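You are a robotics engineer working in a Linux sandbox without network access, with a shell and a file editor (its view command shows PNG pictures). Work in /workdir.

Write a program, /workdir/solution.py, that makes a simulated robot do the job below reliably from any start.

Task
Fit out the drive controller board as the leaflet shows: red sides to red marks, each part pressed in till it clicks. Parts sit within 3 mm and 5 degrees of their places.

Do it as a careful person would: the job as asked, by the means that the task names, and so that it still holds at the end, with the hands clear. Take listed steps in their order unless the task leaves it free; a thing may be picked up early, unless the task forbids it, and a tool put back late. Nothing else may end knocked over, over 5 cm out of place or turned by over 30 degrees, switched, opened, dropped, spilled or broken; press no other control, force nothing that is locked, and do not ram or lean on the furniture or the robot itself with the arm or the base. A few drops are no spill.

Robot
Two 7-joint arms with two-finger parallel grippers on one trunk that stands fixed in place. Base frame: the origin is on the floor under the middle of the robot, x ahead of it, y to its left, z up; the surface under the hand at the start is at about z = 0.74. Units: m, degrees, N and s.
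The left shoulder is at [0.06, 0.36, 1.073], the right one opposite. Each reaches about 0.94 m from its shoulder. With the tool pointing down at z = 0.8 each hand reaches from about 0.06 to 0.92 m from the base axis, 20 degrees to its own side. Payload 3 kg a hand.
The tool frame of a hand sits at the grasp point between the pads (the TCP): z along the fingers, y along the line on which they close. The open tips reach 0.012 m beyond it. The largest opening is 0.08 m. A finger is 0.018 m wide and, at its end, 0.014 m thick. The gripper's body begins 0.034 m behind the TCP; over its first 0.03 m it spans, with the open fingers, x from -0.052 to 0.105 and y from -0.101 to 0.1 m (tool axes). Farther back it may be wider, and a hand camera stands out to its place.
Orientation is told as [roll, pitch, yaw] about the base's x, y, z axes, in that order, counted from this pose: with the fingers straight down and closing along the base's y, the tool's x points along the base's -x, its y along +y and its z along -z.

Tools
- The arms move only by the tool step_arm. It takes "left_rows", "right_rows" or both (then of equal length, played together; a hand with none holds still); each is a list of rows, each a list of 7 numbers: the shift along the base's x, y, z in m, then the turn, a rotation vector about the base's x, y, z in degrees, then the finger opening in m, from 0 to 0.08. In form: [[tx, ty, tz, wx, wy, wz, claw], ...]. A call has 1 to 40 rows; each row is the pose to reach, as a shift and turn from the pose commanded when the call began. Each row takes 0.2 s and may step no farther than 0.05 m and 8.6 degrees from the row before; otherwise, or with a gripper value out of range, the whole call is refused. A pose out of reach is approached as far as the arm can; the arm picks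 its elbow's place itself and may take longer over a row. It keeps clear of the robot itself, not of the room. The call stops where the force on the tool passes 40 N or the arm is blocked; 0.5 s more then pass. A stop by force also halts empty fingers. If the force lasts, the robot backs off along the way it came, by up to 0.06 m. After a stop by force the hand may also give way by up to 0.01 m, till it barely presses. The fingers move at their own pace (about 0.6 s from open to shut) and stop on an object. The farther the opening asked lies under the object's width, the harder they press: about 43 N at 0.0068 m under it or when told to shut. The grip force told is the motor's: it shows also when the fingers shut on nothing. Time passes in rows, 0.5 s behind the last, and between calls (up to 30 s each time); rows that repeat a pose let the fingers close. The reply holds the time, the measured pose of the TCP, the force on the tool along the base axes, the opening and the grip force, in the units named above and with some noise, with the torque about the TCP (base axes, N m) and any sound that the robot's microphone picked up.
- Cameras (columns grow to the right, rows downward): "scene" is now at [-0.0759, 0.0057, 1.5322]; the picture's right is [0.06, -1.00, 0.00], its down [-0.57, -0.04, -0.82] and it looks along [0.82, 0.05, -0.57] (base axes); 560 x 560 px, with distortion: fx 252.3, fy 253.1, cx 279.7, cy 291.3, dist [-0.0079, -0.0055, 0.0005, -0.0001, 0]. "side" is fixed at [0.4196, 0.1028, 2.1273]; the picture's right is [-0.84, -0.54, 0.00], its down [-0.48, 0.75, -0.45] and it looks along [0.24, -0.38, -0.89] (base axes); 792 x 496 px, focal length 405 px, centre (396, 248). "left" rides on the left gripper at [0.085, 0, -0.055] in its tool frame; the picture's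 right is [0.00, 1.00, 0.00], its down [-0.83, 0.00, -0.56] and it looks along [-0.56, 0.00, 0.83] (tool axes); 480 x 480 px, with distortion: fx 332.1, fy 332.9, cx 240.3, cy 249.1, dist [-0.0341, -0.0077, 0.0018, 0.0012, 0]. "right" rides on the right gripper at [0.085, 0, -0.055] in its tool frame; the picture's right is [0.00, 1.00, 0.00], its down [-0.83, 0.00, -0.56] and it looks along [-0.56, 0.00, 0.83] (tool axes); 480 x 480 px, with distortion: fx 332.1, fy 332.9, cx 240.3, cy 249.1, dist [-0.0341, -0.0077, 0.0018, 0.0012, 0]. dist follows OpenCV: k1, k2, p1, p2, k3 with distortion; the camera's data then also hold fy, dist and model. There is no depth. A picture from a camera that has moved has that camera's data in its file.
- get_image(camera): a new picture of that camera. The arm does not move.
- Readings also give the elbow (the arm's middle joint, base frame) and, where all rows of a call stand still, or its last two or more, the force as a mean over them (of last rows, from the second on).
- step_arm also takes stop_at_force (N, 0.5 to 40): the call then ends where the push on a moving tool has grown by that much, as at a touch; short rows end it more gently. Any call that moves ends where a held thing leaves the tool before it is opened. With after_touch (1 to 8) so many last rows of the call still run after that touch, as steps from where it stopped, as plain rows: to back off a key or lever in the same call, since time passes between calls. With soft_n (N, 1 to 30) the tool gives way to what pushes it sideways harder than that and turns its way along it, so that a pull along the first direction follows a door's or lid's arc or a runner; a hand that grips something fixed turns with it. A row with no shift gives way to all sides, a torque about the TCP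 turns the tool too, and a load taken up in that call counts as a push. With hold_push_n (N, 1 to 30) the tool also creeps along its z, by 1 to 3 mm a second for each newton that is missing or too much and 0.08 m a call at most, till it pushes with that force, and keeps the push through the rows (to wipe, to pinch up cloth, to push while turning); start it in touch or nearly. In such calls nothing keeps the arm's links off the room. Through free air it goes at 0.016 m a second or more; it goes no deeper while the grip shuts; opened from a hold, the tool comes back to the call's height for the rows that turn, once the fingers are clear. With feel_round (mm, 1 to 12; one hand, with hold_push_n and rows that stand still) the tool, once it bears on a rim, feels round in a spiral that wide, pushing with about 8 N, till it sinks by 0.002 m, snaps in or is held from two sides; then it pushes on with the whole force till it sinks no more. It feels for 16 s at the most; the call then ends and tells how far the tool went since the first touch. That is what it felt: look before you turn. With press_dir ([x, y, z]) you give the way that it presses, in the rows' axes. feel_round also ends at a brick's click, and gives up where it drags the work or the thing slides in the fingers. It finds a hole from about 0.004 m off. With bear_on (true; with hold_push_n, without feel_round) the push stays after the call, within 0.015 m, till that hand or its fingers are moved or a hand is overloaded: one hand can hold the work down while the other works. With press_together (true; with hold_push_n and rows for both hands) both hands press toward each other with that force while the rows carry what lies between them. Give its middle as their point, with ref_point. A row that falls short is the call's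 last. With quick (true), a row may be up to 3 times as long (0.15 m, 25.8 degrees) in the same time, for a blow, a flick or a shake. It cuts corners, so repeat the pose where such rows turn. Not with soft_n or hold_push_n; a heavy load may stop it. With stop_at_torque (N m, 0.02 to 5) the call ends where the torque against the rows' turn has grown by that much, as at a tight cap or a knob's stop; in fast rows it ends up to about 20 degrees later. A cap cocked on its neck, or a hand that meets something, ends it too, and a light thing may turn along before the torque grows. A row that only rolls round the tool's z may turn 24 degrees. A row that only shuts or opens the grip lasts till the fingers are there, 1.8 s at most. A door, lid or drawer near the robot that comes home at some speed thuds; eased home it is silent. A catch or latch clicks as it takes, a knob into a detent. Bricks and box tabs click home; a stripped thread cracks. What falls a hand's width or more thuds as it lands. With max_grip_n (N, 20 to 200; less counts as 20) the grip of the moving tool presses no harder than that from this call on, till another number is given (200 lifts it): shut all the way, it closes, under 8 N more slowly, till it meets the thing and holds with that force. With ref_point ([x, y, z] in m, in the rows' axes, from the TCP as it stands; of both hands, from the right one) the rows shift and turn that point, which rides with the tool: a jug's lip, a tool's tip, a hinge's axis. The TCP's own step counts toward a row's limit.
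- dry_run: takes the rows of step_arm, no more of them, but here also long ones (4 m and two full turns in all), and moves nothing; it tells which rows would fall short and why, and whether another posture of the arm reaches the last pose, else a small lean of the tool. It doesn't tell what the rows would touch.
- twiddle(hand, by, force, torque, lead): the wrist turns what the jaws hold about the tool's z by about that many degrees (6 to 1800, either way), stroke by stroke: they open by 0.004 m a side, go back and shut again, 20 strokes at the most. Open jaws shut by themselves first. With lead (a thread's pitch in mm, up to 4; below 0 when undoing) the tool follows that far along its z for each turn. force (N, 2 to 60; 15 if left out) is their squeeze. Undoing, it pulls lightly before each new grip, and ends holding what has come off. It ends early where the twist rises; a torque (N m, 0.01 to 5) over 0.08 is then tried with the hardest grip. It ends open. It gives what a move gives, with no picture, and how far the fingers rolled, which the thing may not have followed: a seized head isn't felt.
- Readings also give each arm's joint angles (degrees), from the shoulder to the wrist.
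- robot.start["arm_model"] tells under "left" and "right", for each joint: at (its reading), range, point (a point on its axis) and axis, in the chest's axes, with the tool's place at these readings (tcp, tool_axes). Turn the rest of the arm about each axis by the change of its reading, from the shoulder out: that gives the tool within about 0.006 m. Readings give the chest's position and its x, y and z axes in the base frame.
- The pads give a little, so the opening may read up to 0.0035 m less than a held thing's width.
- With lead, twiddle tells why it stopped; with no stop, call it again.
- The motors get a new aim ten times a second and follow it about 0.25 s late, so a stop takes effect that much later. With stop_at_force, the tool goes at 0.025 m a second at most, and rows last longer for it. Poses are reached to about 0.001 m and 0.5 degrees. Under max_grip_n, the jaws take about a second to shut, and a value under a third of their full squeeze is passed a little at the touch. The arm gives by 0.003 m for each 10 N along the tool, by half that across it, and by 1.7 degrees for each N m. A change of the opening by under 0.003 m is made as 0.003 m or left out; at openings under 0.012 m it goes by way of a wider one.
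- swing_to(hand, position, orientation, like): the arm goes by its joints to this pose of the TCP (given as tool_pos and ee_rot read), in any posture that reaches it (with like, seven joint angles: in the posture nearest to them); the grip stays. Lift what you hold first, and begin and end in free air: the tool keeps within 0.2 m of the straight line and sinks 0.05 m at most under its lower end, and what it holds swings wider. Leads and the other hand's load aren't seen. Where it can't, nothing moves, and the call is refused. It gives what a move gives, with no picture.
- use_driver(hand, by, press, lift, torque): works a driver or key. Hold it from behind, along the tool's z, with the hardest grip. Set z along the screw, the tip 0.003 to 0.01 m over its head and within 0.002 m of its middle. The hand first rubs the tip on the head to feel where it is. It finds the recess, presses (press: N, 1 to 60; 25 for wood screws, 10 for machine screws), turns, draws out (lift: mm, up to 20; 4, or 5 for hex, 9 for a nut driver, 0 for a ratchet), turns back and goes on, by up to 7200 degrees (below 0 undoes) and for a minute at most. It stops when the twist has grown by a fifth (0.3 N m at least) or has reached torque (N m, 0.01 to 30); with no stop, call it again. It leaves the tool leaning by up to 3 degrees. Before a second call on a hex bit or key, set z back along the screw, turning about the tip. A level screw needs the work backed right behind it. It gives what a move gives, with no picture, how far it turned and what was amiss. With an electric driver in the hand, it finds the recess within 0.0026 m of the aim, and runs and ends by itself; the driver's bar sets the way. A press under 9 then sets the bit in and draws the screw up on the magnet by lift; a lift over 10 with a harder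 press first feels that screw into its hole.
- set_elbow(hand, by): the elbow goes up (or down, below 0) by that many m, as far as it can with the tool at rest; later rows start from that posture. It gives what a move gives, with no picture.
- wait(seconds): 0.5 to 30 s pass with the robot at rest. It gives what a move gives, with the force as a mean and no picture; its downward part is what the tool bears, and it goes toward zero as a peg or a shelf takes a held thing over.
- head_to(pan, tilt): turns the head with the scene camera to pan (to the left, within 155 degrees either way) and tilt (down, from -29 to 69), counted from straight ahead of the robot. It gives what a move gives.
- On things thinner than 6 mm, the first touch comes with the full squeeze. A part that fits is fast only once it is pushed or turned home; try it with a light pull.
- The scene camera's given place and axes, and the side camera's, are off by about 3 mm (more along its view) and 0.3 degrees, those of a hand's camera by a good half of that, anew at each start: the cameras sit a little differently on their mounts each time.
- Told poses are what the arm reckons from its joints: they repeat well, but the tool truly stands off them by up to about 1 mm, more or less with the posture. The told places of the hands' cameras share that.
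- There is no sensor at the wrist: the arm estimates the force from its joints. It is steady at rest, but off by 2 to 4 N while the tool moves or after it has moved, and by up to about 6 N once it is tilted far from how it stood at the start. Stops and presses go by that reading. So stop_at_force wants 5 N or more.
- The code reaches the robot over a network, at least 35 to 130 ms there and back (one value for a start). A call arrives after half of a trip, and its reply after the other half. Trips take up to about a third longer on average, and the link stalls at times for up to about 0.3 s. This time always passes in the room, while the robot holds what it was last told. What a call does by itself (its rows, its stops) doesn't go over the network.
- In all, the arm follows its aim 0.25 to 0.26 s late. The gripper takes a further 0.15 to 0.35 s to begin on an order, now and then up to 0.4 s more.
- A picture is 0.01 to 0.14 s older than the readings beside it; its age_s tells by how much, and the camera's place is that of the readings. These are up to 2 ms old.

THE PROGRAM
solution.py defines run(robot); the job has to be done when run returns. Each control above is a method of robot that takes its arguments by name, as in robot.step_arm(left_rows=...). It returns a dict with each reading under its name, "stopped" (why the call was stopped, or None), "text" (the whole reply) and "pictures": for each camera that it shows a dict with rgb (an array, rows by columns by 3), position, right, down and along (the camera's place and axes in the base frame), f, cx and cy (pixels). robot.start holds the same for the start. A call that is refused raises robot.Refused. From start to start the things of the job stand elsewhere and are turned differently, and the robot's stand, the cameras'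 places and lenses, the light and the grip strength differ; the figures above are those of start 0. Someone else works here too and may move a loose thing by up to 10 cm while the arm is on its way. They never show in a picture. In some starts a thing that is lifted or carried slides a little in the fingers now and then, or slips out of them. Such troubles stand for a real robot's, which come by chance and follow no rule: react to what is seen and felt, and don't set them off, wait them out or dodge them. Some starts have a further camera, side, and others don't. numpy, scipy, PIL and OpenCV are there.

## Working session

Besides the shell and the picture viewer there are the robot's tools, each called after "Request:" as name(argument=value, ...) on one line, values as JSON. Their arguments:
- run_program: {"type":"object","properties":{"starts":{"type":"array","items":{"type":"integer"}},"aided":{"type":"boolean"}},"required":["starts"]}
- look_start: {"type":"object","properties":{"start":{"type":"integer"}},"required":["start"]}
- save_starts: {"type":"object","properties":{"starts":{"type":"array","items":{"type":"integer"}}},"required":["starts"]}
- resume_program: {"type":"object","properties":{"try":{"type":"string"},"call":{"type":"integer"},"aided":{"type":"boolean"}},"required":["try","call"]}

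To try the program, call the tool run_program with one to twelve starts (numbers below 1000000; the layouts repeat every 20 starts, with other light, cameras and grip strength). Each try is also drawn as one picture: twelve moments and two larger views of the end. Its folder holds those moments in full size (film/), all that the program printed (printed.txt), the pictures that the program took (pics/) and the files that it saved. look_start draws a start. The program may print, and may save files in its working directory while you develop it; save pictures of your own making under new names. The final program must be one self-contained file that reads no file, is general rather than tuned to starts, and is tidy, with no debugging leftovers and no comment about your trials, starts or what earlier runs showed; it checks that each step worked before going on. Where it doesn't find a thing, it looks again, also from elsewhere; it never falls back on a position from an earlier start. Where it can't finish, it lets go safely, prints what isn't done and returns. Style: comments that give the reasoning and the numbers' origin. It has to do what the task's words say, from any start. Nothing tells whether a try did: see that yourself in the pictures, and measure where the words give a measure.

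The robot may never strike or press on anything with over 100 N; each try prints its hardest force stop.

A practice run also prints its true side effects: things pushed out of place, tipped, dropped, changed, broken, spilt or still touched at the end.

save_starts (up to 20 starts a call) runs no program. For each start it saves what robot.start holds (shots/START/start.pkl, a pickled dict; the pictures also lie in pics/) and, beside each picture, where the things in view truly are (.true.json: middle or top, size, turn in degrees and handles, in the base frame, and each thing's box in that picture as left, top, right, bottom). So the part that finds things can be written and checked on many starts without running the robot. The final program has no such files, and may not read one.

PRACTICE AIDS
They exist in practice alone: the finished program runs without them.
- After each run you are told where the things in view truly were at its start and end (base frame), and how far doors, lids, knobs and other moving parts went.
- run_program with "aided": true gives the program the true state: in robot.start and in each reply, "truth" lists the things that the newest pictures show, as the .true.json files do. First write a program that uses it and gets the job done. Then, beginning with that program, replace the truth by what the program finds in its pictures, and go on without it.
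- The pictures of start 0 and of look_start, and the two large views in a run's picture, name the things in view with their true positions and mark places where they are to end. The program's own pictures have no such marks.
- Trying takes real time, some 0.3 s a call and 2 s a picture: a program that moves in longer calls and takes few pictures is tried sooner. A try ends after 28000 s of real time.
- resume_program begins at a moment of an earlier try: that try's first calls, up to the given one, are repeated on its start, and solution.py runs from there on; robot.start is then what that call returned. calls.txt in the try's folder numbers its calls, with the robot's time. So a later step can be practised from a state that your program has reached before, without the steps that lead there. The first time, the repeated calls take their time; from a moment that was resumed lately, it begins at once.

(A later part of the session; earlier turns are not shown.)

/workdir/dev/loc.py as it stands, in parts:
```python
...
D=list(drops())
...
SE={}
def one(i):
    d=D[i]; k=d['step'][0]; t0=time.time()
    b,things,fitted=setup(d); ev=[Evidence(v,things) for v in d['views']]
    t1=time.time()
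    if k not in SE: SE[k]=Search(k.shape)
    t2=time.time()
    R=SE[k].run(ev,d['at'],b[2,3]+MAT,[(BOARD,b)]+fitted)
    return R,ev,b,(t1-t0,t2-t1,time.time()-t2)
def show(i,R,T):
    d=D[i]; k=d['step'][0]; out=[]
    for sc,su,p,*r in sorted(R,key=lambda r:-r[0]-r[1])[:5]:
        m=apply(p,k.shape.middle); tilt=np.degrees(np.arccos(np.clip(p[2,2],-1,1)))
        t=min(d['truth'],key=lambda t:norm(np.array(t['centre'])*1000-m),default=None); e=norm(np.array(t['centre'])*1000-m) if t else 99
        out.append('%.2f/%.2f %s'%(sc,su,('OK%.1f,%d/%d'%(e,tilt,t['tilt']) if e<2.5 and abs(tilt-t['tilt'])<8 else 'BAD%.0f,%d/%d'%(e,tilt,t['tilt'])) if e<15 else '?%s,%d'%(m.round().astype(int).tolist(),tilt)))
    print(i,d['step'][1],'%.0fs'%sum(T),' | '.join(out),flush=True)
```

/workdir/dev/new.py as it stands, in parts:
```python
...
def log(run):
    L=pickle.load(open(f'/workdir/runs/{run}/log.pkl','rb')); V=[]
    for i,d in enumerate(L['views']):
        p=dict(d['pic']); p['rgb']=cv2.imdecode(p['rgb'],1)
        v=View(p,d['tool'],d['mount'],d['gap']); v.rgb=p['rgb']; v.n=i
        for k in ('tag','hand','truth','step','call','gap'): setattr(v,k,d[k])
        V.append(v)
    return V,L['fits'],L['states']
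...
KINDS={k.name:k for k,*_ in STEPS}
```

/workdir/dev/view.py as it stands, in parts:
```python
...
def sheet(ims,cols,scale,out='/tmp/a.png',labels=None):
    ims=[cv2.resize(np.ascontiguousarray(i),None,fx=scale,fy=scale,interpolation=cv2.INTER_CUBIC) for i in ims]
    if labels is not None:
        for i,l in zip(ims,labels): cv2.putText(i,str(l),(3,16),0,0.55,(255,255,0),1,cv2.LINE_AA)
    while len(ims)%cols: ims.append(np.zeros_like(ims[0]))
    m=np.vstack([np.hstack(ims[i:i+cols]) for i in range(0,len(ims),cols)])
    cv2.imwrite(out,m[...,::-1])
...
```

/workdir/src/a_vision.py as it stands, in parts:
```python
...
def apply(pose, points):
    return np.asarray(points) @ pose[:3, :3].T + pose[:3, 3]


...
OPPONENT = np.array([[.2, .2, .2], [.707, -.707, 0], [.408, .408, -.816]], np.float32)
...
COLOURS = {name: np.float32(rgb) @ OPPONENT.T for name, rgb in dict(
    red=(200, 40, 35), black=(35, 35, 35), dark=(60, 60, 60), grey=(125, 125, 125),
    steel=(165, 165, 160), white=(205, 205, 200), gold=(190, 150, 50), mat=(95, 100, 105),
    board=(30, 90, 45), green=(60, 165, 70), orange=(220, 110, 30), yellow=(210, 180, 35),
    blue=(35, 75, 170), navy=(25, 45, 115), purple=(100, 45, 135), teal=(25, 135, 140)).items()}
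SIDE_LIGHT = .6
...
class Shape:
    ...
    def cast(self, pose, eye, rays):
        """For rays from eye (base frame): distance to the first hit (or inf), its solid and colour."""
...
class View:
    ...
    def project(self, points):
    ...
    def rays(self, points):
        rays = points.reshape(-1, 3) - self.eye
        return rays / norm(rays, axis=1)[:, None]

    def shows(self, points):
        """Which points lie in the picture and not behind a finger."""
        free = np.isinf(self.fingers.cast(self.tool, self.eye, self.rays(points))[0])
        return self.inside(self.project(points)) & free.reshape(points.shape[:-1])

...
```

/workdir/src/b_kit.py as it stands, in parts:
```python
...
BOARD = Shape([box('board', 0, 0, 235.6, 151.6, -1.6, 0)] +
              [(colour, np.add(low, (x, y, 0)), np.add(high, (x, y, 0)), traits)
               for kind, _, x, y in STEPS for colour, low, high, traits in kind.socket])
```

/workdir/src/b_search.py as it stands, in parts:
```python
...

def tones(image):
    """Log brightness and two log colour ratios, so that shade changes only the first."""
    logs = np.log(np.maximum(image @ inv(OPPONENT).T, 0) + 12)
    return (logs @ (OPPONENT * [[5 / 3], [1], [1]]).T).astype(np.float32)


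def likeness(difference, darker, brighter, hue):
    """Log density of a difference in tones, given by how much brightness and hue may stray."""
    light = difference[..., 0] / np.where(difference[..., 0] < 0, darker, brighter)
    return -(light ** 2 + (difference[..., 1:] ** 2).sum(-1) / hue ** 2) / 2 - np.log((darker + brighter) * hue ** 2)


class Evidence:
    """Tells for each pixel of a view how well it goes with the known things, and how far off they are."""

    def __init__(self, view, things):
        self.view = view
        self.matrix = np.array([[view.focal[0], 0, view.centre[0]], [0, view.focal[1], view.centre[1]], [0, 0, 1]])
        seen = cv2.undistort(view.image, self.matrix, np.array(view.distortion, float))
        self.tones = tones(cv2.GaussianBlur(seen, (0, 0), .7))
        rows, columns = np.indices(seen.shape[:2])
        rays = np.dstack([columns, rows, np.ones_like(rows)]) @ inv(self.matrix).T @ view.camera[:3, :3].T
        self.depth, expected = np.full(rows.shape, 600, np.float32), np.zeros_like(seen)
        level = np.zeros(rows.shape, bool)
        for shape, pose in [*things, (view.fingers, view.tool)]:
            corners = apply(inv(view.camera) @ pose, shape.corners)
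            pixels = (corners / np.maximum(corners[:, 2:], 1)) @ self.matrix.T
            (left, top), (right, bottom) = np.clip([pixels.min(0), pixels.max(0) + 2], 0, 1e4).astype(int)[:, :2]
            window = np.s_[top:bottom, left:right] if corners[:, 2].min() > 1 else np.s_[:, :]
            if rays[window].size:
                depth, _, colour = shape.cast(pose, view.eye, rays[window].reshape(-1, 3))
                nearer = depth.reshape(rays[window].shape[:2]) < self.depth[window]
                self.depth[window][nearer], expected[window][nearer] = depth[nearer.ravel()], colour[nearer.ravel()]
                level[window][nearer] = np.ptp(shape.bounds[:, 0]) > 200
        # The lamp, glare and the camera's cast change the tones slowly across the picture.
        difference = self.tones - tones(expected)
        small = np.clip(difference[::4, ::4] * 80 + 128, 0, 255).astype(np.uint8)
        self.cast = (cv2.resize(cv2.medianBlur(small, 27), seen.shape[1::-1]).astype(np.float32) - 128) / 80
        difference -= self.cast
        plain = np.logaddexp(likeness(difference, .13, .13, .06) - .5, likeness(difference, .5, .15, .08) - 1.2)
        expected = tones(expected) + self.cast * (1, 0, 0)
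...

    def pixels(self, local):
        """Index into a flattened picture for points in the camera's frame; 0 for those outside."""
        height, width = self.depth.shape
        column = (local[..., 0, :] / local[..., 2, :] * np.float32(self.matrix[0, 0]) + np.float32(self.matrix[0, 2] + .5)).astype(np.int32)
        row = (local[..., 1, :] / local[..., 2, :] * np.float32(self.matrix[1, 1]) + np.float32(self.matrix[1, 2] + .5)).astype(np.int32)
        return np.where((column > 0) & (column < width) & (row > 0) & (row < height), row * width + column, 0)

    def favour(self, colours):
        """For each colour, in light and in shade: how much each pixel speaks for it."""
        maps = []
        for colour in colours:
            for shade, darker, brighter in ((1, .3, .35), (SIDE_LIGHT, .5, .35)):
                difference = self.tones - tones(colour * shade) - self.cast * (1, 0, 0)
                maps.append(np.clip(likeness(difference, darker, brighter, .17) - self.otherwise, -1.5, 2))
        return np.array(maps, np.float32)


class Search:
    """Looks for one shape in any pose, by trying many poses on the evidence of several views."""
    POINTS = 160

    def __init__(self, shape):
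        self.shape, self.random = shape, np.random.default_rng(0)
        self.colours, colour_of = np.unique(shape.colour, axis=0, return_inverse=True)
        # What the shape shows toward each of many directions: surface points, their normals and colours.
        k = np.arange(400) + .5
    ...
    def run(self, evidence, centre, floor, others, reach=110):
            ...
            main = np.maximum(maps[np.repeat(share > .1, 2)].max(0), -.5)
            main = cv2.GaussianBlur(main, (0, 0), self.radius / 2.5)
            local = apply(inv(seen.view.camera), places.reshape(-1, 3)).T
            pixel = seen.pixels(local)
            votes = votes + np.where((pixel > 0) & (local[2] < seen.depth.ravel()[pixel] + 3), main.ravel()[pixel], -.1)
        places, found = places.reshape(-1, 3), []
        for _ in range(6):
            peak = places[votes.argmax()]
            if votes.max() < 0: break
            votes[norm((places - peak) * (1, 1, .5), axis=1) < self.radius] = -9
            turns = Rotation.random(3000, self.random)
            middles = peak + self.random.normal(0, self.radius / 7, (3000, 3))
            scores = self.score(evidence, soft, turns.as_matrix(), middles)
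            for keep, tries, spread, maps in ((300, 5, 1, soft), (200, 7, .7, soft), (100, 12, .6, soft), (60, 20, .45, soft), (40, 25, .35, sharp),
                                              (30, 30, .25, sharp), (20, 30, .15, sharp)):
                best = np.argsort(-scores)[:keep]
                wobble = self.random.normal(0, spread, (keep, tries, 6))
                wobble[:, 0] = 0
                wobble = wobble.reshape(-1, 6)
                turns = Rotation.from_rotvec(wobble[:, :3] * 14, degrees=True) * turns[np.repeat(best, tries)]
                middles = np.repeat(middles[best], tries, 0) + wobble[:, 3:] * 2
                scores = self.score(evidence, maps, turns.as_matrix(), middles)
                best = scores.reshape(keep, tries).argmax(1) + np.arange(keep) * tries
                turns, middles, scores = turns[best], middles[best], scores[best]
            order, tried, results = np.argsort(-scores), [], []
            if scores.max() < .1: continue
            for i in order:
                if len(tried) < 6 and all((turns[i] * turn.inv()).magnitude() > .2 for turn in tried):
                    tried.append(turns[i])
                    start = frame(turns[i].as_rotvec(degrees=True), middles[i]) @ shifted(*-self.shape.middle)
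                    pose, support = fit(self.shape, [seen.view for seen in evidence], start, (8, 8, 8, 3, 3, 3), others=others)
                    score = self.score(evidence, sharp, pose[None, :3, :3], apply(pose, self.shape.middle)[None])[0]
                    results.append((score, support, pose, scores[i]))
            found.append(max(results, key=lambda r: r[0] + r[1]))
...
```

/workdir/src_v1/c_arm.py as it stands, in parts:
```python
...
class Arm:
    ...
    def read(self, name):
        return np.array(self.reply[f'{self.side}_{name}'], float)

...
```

View /tmp/a.png

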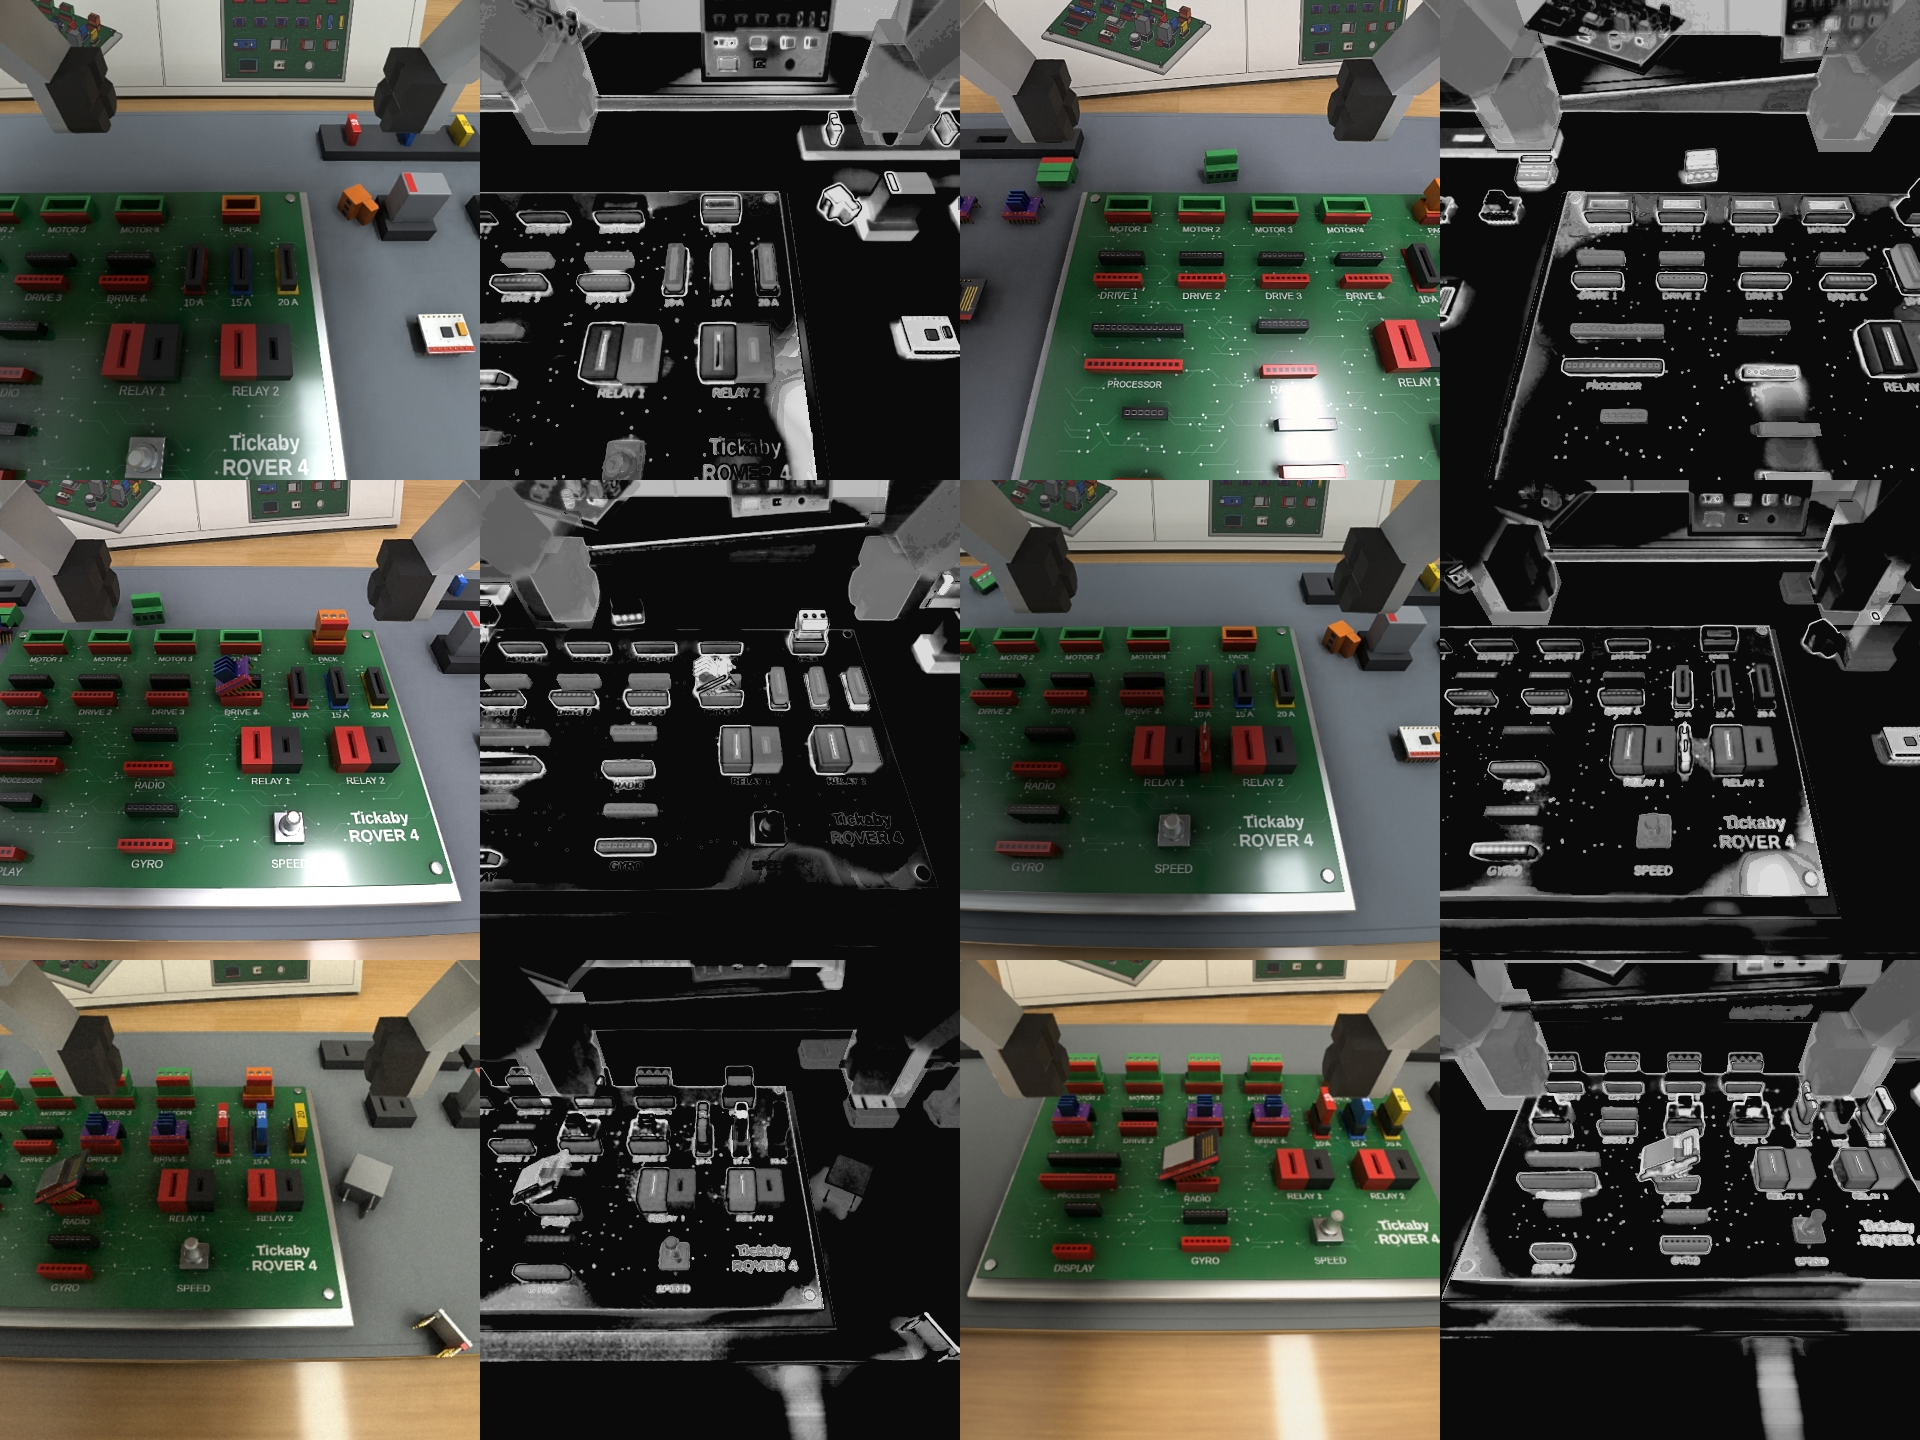

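```bash
cd /workdir && cat > /tmp/s.py <<'E'
exec(open('/workdir/dev/new.py').read())
import os,collections
names=list(COLOURS); CM=np.array([COLOURS[n] for n in names]); data=collections.defaultdict(list); rng=np.random.default_rng(0)
def feat(rgb):
    Y=rgb.mean(-1); o=rgb@OPPONENT.T
    return np.stack([np.log(Y+6),o[...,1]/(Y+6),o[...,2]/(Y+6)],-1)
for run in sorted(os.listdir('runs')):
    if run<'007' or run=='009_start0': continue
    V,F,S=log(run)
    for f in F:
        if f['in_hand'] or f['support']<.55 or not f['tag'].startswith(('pick','calibrate')) or len(f['views'])>1: continue
        v=V[f['views'][0]]; sh=BOARD if f['name']=='BOARD' else KINDS[f['name']].shape; pose=f['pose']
        c=apply(pose,sh.middle); r=norm(np.ptp(sh.bounds,axis=0))/2
        P=c+rng.uniform(-1,1,(1500 if sh is not BOARD else 4000,3))*(r,r,0)
        res=[sh.cast(pose,v.eye,v.rays(P+d)) for d in ((0,0,0),(.9,0,0),(-.9,0,0),(0,.9,0),(0,-.9,0))]
        ok=np.isfinite(res[0][0])&v.shows(P)
        for r_ in res[1:]: ok&=np.isfinite(r_[0])&(np.abs(r_[2]-res[0][2]).sum(1)<.01)
        px=v.project(P[ok]).round().astype(int); rgb=cv2.GaussianBlur(v.rgb,(0,0),.7)[px[:,1],px[:,0]].astype(float)
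        # local mat
        Q=c+np.c_[np.cos(np.arange(60)),np.sin(np.arange(60)),np.zeros(60)]*(32 if sh is not BOARD else 150); Q=Q[v.shows(Q)]
        q=v.project(Q).round().astype(int); m=np.median(feat(v.rgb[q[:,1],q[:,0]].astype(float)),0)
        if sh is not BOARD: data['mat',True].append(np.r_[m,m[0]])
        sol=res[0][1][ok]; top=np.abs(res[0][2][ok]-sh.colour[sol]).sum(1)<.01
        for ci in range(len(names)):
            for t in (True,False):
                s=(np.abs(sh.colour[sol]-CM[ci]).sum(1)<.01)&(top==t)
                if s.sum()>3:
                    x=feat(rgb[s][:12]); data[names[ci]+('@B' if sh is BOARD else ''),t]+=list(np.c_[x-(m[0]-np.log(106),0,0),x[:,0]])
for (n,t),x in sorted(data.items()):
    x=np.array(x); nom=feat((COLOURS[n.split('@')[0]]*(1 if t else .6))@inv(OPPONENT).T); md=np.median(x,0); u=md[1:3]/norm(md[1:3])
    rad=(x[:,1:3]-md[1:3])@u; tan=(x[:,1:3]-md[1:3])@[-u[1],u[0]]
    pc=lambda a: np.percentile(a,[8,92])
    print('%-9s %s n%5d nom'%(n,'top ' if t else 'side',len(x)),nom,'med',md[:3],'L',pc(x[:,0]-nom[0]),'Lraw',pc(x[:,3]-nom[0]),'rad',pc(rad),'tan',pc(tan))
E
python /tmp/s.py
```

```text
black     side n  247 nom [3.3 0.  0. ] med [3.46 0.   0.  ] L [-0.08  0.47] Lraw [-0.44  0.09] rad [nan nan] tan [nan nan]
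black     top  n 1056 nom [3.71 0.   0.  ] med [3.83 0.03 0.06] L [-0.31  0.28] Lraw [-0.39  0.14] rad [-0.17  0.09] tan [-0.04  0.03]
black@B   side n  721 nom [3.3 0.  0. ] med [ 2.38 -0.21  0.12] L [-1.24 -0.23] Lraw [-1.06 -0.05] rad [-0.17  0.23] tan [-0.16  0.15]
black@B   top  n 1224 nom [3.71 0.   0.  ] med [ 3.71 -0.05  0.16] L [-0.8   0.51] Lraw [-0.62  0.71] rad [-0.19  0.47] tan [-0.8   0.73]
blue      side n  204 nom [ 4.13 -0.27 -0.91] med [ 4.42 -0.35 -0.86] L [0.19 0.5 ] Lraw [-0.43  0.04] rad [-0.08  0.07] tan [-0.03  0.03]
blue      top  n  408 nom [ 4.6  -0.28 -0.94] med [ 4.86 -0.23 -0.66] L [-0.27  0.81] Lraw [-0.4   0.25] rad [-0.49  0.12] tan [-0.02  0.03]
board@B   top  n 1224 nom [ 4.11 -0.7   0.2 ] med [ 4.11 -0.4   0.1 ] L [-0.51  0.43] Lraw [-0.34  0.61] rad [-0.28  0.19] tan [-0.08  0.06]
dark      side n  131 nom [3.74 0.   0.  ] med [3.95 0.38 0.22] L [0.11 0.35] Lraw [-0.03  0.29] rad [-0.71  0.51] tan [-0.42  0.04]
dark@B    side n  844 nom [3.74 0.   0.  ] med [ 2.92 -0.15  0.09] L [-1.16 -0.45] Lraw [-1.   -0.23] rad [-0.18  0.13] tan [-0.42  0.24]
dark@B    top  n 1217 nom [4.19 0.   0.  ] med [4.07 0.   0.01] L [-0.4   0.03] Lraw [-0.24  0.26] rad [-0.07  0.08] tan [-0.09  0.06]
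green     side n  840 nom [ 4.17 -0.69  0.32] med [ 3.94 -0.4   0.15] L [-0.4  -0.07] Lraw [-0.55 -0.14] rad [-0.43  0.28] tan [-0.08  0.09]
green     top  n  840 nom [ 4.65 -0.71  0.33] med [ 4.59 -0.51  0.22] L [-0.12  0.02] Lraw [-0.3  -0.02] rad [-0.15  0.06] tan [-0.08  0.05]
green@B   side n  472 nom [ 4.17 -0.69  0.32] med [ 3.32 -0.75  0.28] L [-1.16 -0.5 ] Lraw [-1.02 -0.33] rad [-0.16  0.1 ] tan [-0.1   0.08]
grey      side n  408 nom [ 4.39  0.   -0.  ] med [ 4.64 -0.01 -0.01] L [0.09 0.32] Lraw [-0.46 -0.07] rad [-0.04  0.07] tan [-0.04  0.05]
grey      top  n  408 nom [4.88 0.   0.  ] med [4.92 0.01 0.02] L [-0.01  0.09] Lraw [-0.59 -0.3 ] rad [-0.08  0.06] tan [-0.02  0.02]
grey@B    side n  159 nom [ 4.39  0.   -0.  ] med [ 4.12 -0.21  0.08] L [-0.87  0.3 ] Lraw [-0.67  0.49] rad [-0.19  0.34] tan [-0.08  0.11]
grey@B    top  n    4 nom [4.88 0.   0.  ] med [ 5.21 -0.03  0.03] L [0.24 0.37] Lraw [0.27 0.4 ] rad [-0.01  0.01] tan [-0.01  0.  ]
mat       top  n  328 nom [ 4.66 -0.03 -0.06] med [ 4.47 -0.02 -0.03] L [-0.57  0.02] Lraw [-0.57  0.02] rad [-0.06  0.08] tan [-0.02  0.02]
navy      side n  816 nom [ 3.76 -0.2  -0.91] med [ 3.75  0.02 -0.6 ] L [-0.14  0.12] Lraw [-0.3   0.07] rad [-0.1  0.1] tan [-0.1   0.12]
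navy      top  n  816 nom [ 4.21 -0.21 -0.96] med [ 3.62 -0.19 -0.76] L [-1.22 -0.13] Lraw [-1.36 -0.21] rad [-0.22  0.29] tan [-0.06  0.11]
orange    side n  204 nom [4.36 0.6  0.85] med [4.11 0.55 0.74] L [-0.44 -0.06] Lraw [-0.87 -0.33] rad [-0.91  0.22] tan [-0.04  0.03]
orange    top  n  386 nom [4.84 0.62 0.87] med [4.83 0.41 0.77] L [-0.05  0.06] Lraw [-0.54 -0.24] rad [-0.11  0.14] tan [-0.16  0.06]
orange@B  side n  111 nom [4.36 0.6  0.85] med [3.51 0.44 0.81] L [-1.06 -0.65] Lraw [-0.94 -0.39] rad [-0.18  0.15] tan [-0.05  0.12]
purple    top  n  816 nom [ 4.6   0.39 -0.51] med [ 4.4   0.24 -0.38] L [-0.47 -0.03] Lraw [-0.61 -0.1 ] rad [-0.14  0.09] tan [-0.08  0.07]
red       side n 1248 nom [4.11 1.11 0.68] med [4.08 1.05 0.66] L [-0.16  0.24] Lraw [-0.47  0.09] rad [-0.17  0.12] tan [-0.03  0.06]
red       top  n 3180 nom [4.58 1.16 0.71] med [4.53 0.87 0.56] L [-0.27  0.11] Lraw [-0.49 -0.02] rad [-0.23  0.15] tan [-0.08  0.06]
red@B     side n 1193 nom [4.11 1.11 0.68] med [3.35 0.77 0.62] L [-1.09 -0.36] Lraw [-0.96 -0.15] rad [-0.33  0.23] tan [-0.08  0.1 ]
red@B     top  n 1224 nom [4.58 1.16 0.71] med [4.37 0.8  0.51] L [-0.83  0.11] Lraw [-0.66  0.33] rad [-0.48  0.29] tan [-0.03  0.04]
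steel     top  n 1680 nom [5.13 0.   0.02] med [4.66 0.03 0.1 ] L [-0.62 -0.18] Lraw [-0.83 -0.43] rad [-0.09  0.09] tan [-0.05  0.09]
steel@B   top  n  139 nom [5.13 0.   0.02] med [ 4.65 -0.01  0.01] L [-0.96 -0.24] Lraw [-0.72 -0.01] rad [-0.03  0.03] tan [-0.06  0.06]
teal      top  n  204 nom [ 4.66 -0.73 -0.46] med [ 4.3  -0.51 -0.31] L [-0.52 -0.24] Lraw [-0.56 -0.23] rad [-0.08  0.08] tan [-0.04  0.05]
white     top  n  317 nom [5.34 0.   0.02] med [5.32 0.02 0.06] L [-0.15  0.04] Lraw [-0.64 -0.03] rad [-0.08  0.07] tan [-0.01  0.02]
yellow    side n  204 nom [4.51 0.14 0.86] med [4.67 0.19 0.91] L [0.02 0.29] Lraw [-0.54 -0.15] rad [-0.05  0.05] tan [-0.03  0.05]
yellow    top  n  204 nom [4.99 0.14 0.88] med [5.18 0.18 0.84] L [-0.18  0.25] Lraw [-0.73 -0.19] rad [-0.14  0.07] tan [-0.03  0.04]/tmp/s.py:30: RuntimeWarning: invalid value encountered in divide
  x=np.array(x); nom=feat((COLOURS[n.split('@')[0]]*(1 if t else .6))@inv(OPPONENT).T); md=np.median(x,0); u=md[1:3]/norm(md[1:3])
```

```bash
cd /workdir && python - <<'E'
p='src/b_search.py'; s=open(p).read()
a=s.index('def tones'); b=s.index('    def pixels')
s=s[:a]+'''def tones(image):
    """Log brightness and two colour differences relative to it, so that shade changes only the first."""
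    light = np.maximum(image[..., :1] * (5 / 3), 0) + 6
    return np.concatenate([np.log(light), image[..., 1:] / light], -1).astype(np.float32)


def likeness(seen, expected, light, hue, pale):
    """Log density of the tones seen, given how far brightness, hue and (by glare) saturation may stray."""
    strength = np.hypot(expected[..., 1], expected[..., 2]) + 1e-6
    off = seen - expected
    along = (off[..., 1] * expected[..., 1] + off[..., 2] * expected[..., 2]) / strength
    spread = hue + pale * strength
    square = (off[..., 0] / light) ** 2 + (along / spread) ** 2 + (off[..., 1] ** 2 + off[..., 2] ** 2 - along ** 2) / hue ** 2
    return -5 * np.log1p(square / 7) - np.log(15 * light * spread * hue)


def likeness_to_paint(seen, colour):
    return likeness(seen, tones(colour) * np.float32([1, .85, .85]) - np.float32([.25, 0, 0]), .4, .07, .2)


class Evidence:
    """Tells for each pixel of a view how well it goes with the known things, and how far off they are."""

    def __init__(self, view, things):
        self.view = view
        self.matrix = np.array([[view.focal[0], 0, view.centre[0]], [0, view.focal[1], view.centre[1]], [0, 0, 1]])
        seen = cv2.undistort(view.image, self.matrix, np.array(view.distortion, float))
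        self.tones = tones(cv2.GaussianBlur(seen, (0, 0), .7))
        rows, columns = np.indices(seen.shape[:2])
        rays = np.dstack([columns, rows, np.ones_like(rows)]) @ inv(self.matrix).T @ view.camera[:3, :3].T
        self.depth, expected = np.full(rows.shape, 600, np.float32), np.zeros_like(seen)
        which = np.zeros(rows.shape, int)
        for i, (shape, pose) in enumerate([*things, (view.fingers, view.tool)]):
            corners = apply(inv(view.camera) @ pose, shape.corners)
            pixels = (corners / np.maximum(corners[:, 2:], 1)) @ self.matrix.T
            (left, top), (right, bottom) = np.clip([pixels.min(0), pixels.max(0) + 2], 0, 1e4).astype(int)[:, :2]
            window = np.s_[top:bottom, left:right] if corners[:, 2].min() > 1 else np.s_[:, :]
            if rays[window].size:
                depth, _, colour = shape.cast(pose, view.eye, rays[window].reshape(-1, 3))
                nearer = depth.reshape(rays[window].shape[:2]) < self.depth[window]
                self.depth[window][nearer], expected[window][nearer] = depth[nearer.ravel()], colour[nearer.ravel()]
                which[window][nearer] = i
        self.known = np.max([np.where(np.roll(which, shift, (0, 1)) < 2, -9, likeness_to_paint(self.tones, np.roll(expected, shift, (0, 1))))
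                             for shift in ((0, 0), (0, 1), (0, -1), (1, 0), (-1, 0))], 0)
        # The lamp and its glare change the tones of mat and board slowly across the picture. Black
        # and white squares in place of all else leave their median as it is.
        chequers = ((rows + columns) // 4 % 2 * 255)[::4, ::4, None]
        for i, light, hue in ((0, .08, .03), (1, .2, .06)):
            small = np.where(which[::4, ::4, None] == i, np.clip((self.tones[::4, ::4] - (4, 0, 0)) * 80 + 128, 0, 255), chequers)
            small = cv2.medianBlur(np.rint(small).astype(np.uint8), 25).astype(np.float32)
            local = (cv2.resize(small, seen.shape[1::-1]) - 128) / 80 + np.float32([4, 0, 0])
            plain = np.logaddexp(likeness(self.tones, local, light, hue, .2) - .3,
                                 likeness(self.tones, local - np.float32([.45, 0, 0]), .25, hue * 1.3, .3) - 2)
            near = cv2.dilate(np.uint8(which == i), np.ones((3, 3))) > 0
            self.known[near] = np.maximum(self.known, plain)[near]
        # Whatever else is common in the picture, like foam or wood, is no sign of a part either.
        bins = tuple(np.clip(self.tones * (8, 14, 14) + (-14, 16, 16), 0, 39).astype(int).transpose(2, 0, 1))
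        common = np.zeros((40, 40, 40))
        np.add.at(common, bins, (self.known < 0) / rows.size)
        self.otherwise = np.logaddexp(self.known, np.log(ndimage.gaussian_filter(common, .8)[bins] * 8 * 14 * 14 * .5 + .1))
        self.depth[which == len(things)] = 0

'''+s[b:]
a=s.index('        maps = []\n'); b=s.index('class Search')
s=s[:a]+'''        maps = np.array([likeness_to_paint(self.tones, colour * shade) - self.otherwise
                         for colour in colours for shade in (1, SIDE_LIGHT)], np.float32)
        return np.tanh(maps / 3)


'''+s[b:]
s=s.replace("= -.1\n","= -.05\n").replace("if scores.max() < .1: continue","if scores.max() < .0: continue").replace("if votes.max() < 0: break","if votes.max() < -.6: break").replace("-.5)","-.3)")
open(p,'w').write(s)
E
python /tmp/s.py 2>/dev/null | head -0; cat > /tmp/s.py <<'E'
exec(open('/workdir/dev/loc.py').read())
ims=[]
for i in (0,21,26,9,76,72):
    R,ev,b,T=one(i); show(i,R,T)
    e=ev[0]; f=e.favour(SE[D[i]['step'][0]].colours).max(0)
    ims+=[e.view.rgb[::-1,::-1],np.dstack([np.clip(f*127+128,0,255).astype(np.uint8)]*3)[::-1,::-1]]
sheet(ims[1::2],3,1)
E
python /tmp/s.py
```

```text
0 PACK 5s 0.61/0.82 OK1.2,89/90 | 0.44/0.39 BAD4,83/90 | 0.50/0.30 BAD3,102/90 | 0.36/0.23 BAD5,137/90
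21 MOTOR 2 6s 0.67/0.86 OK0.6,89/90 | 0.59/0.74 OK1.0,177/180 | 0.66/0.57 OK1.8,83/90 | 0.53/0.45 BAD4,95/90 | 0.10/0.67 BAD4,13/2
26 DRIVE 4 4s 0.30/0.89 OK0.5,37/37
9 10 A 3s 0.07/0.10 ?[619, -116, 761],129 | 0.07/0.05 ?[618, -95, 760],120 | 0.11/0.00 ?[618, -66, 762],118 | 0.11/0.00 ?[618, -83, 761],131 | 0.08/0.00 ?[618, -50, 761],130
76 RELAY 1 6s 0.36/0.22 ?[610, -112, 756],99 | 0.33/0.24 ?[609, -72, 754],118 | 0.39/0.16 ?[610, -95, 756],102 | 0.29/0.20 ?[609, -44, 755],97 | 0.30/0.17 ?[612, -140, 758],132
72 RADIO 12s 0.09/0.23 ?[608, -31, 748],22 | 0.19/0.12 ?[606, 34, 750],78 | 0.11/0.16 ?[606, 18, 749],70 | 0.17/0.08 ?[607, -16, 744],9 | 0.09/0.15 ?[614, -52, 750],48
```

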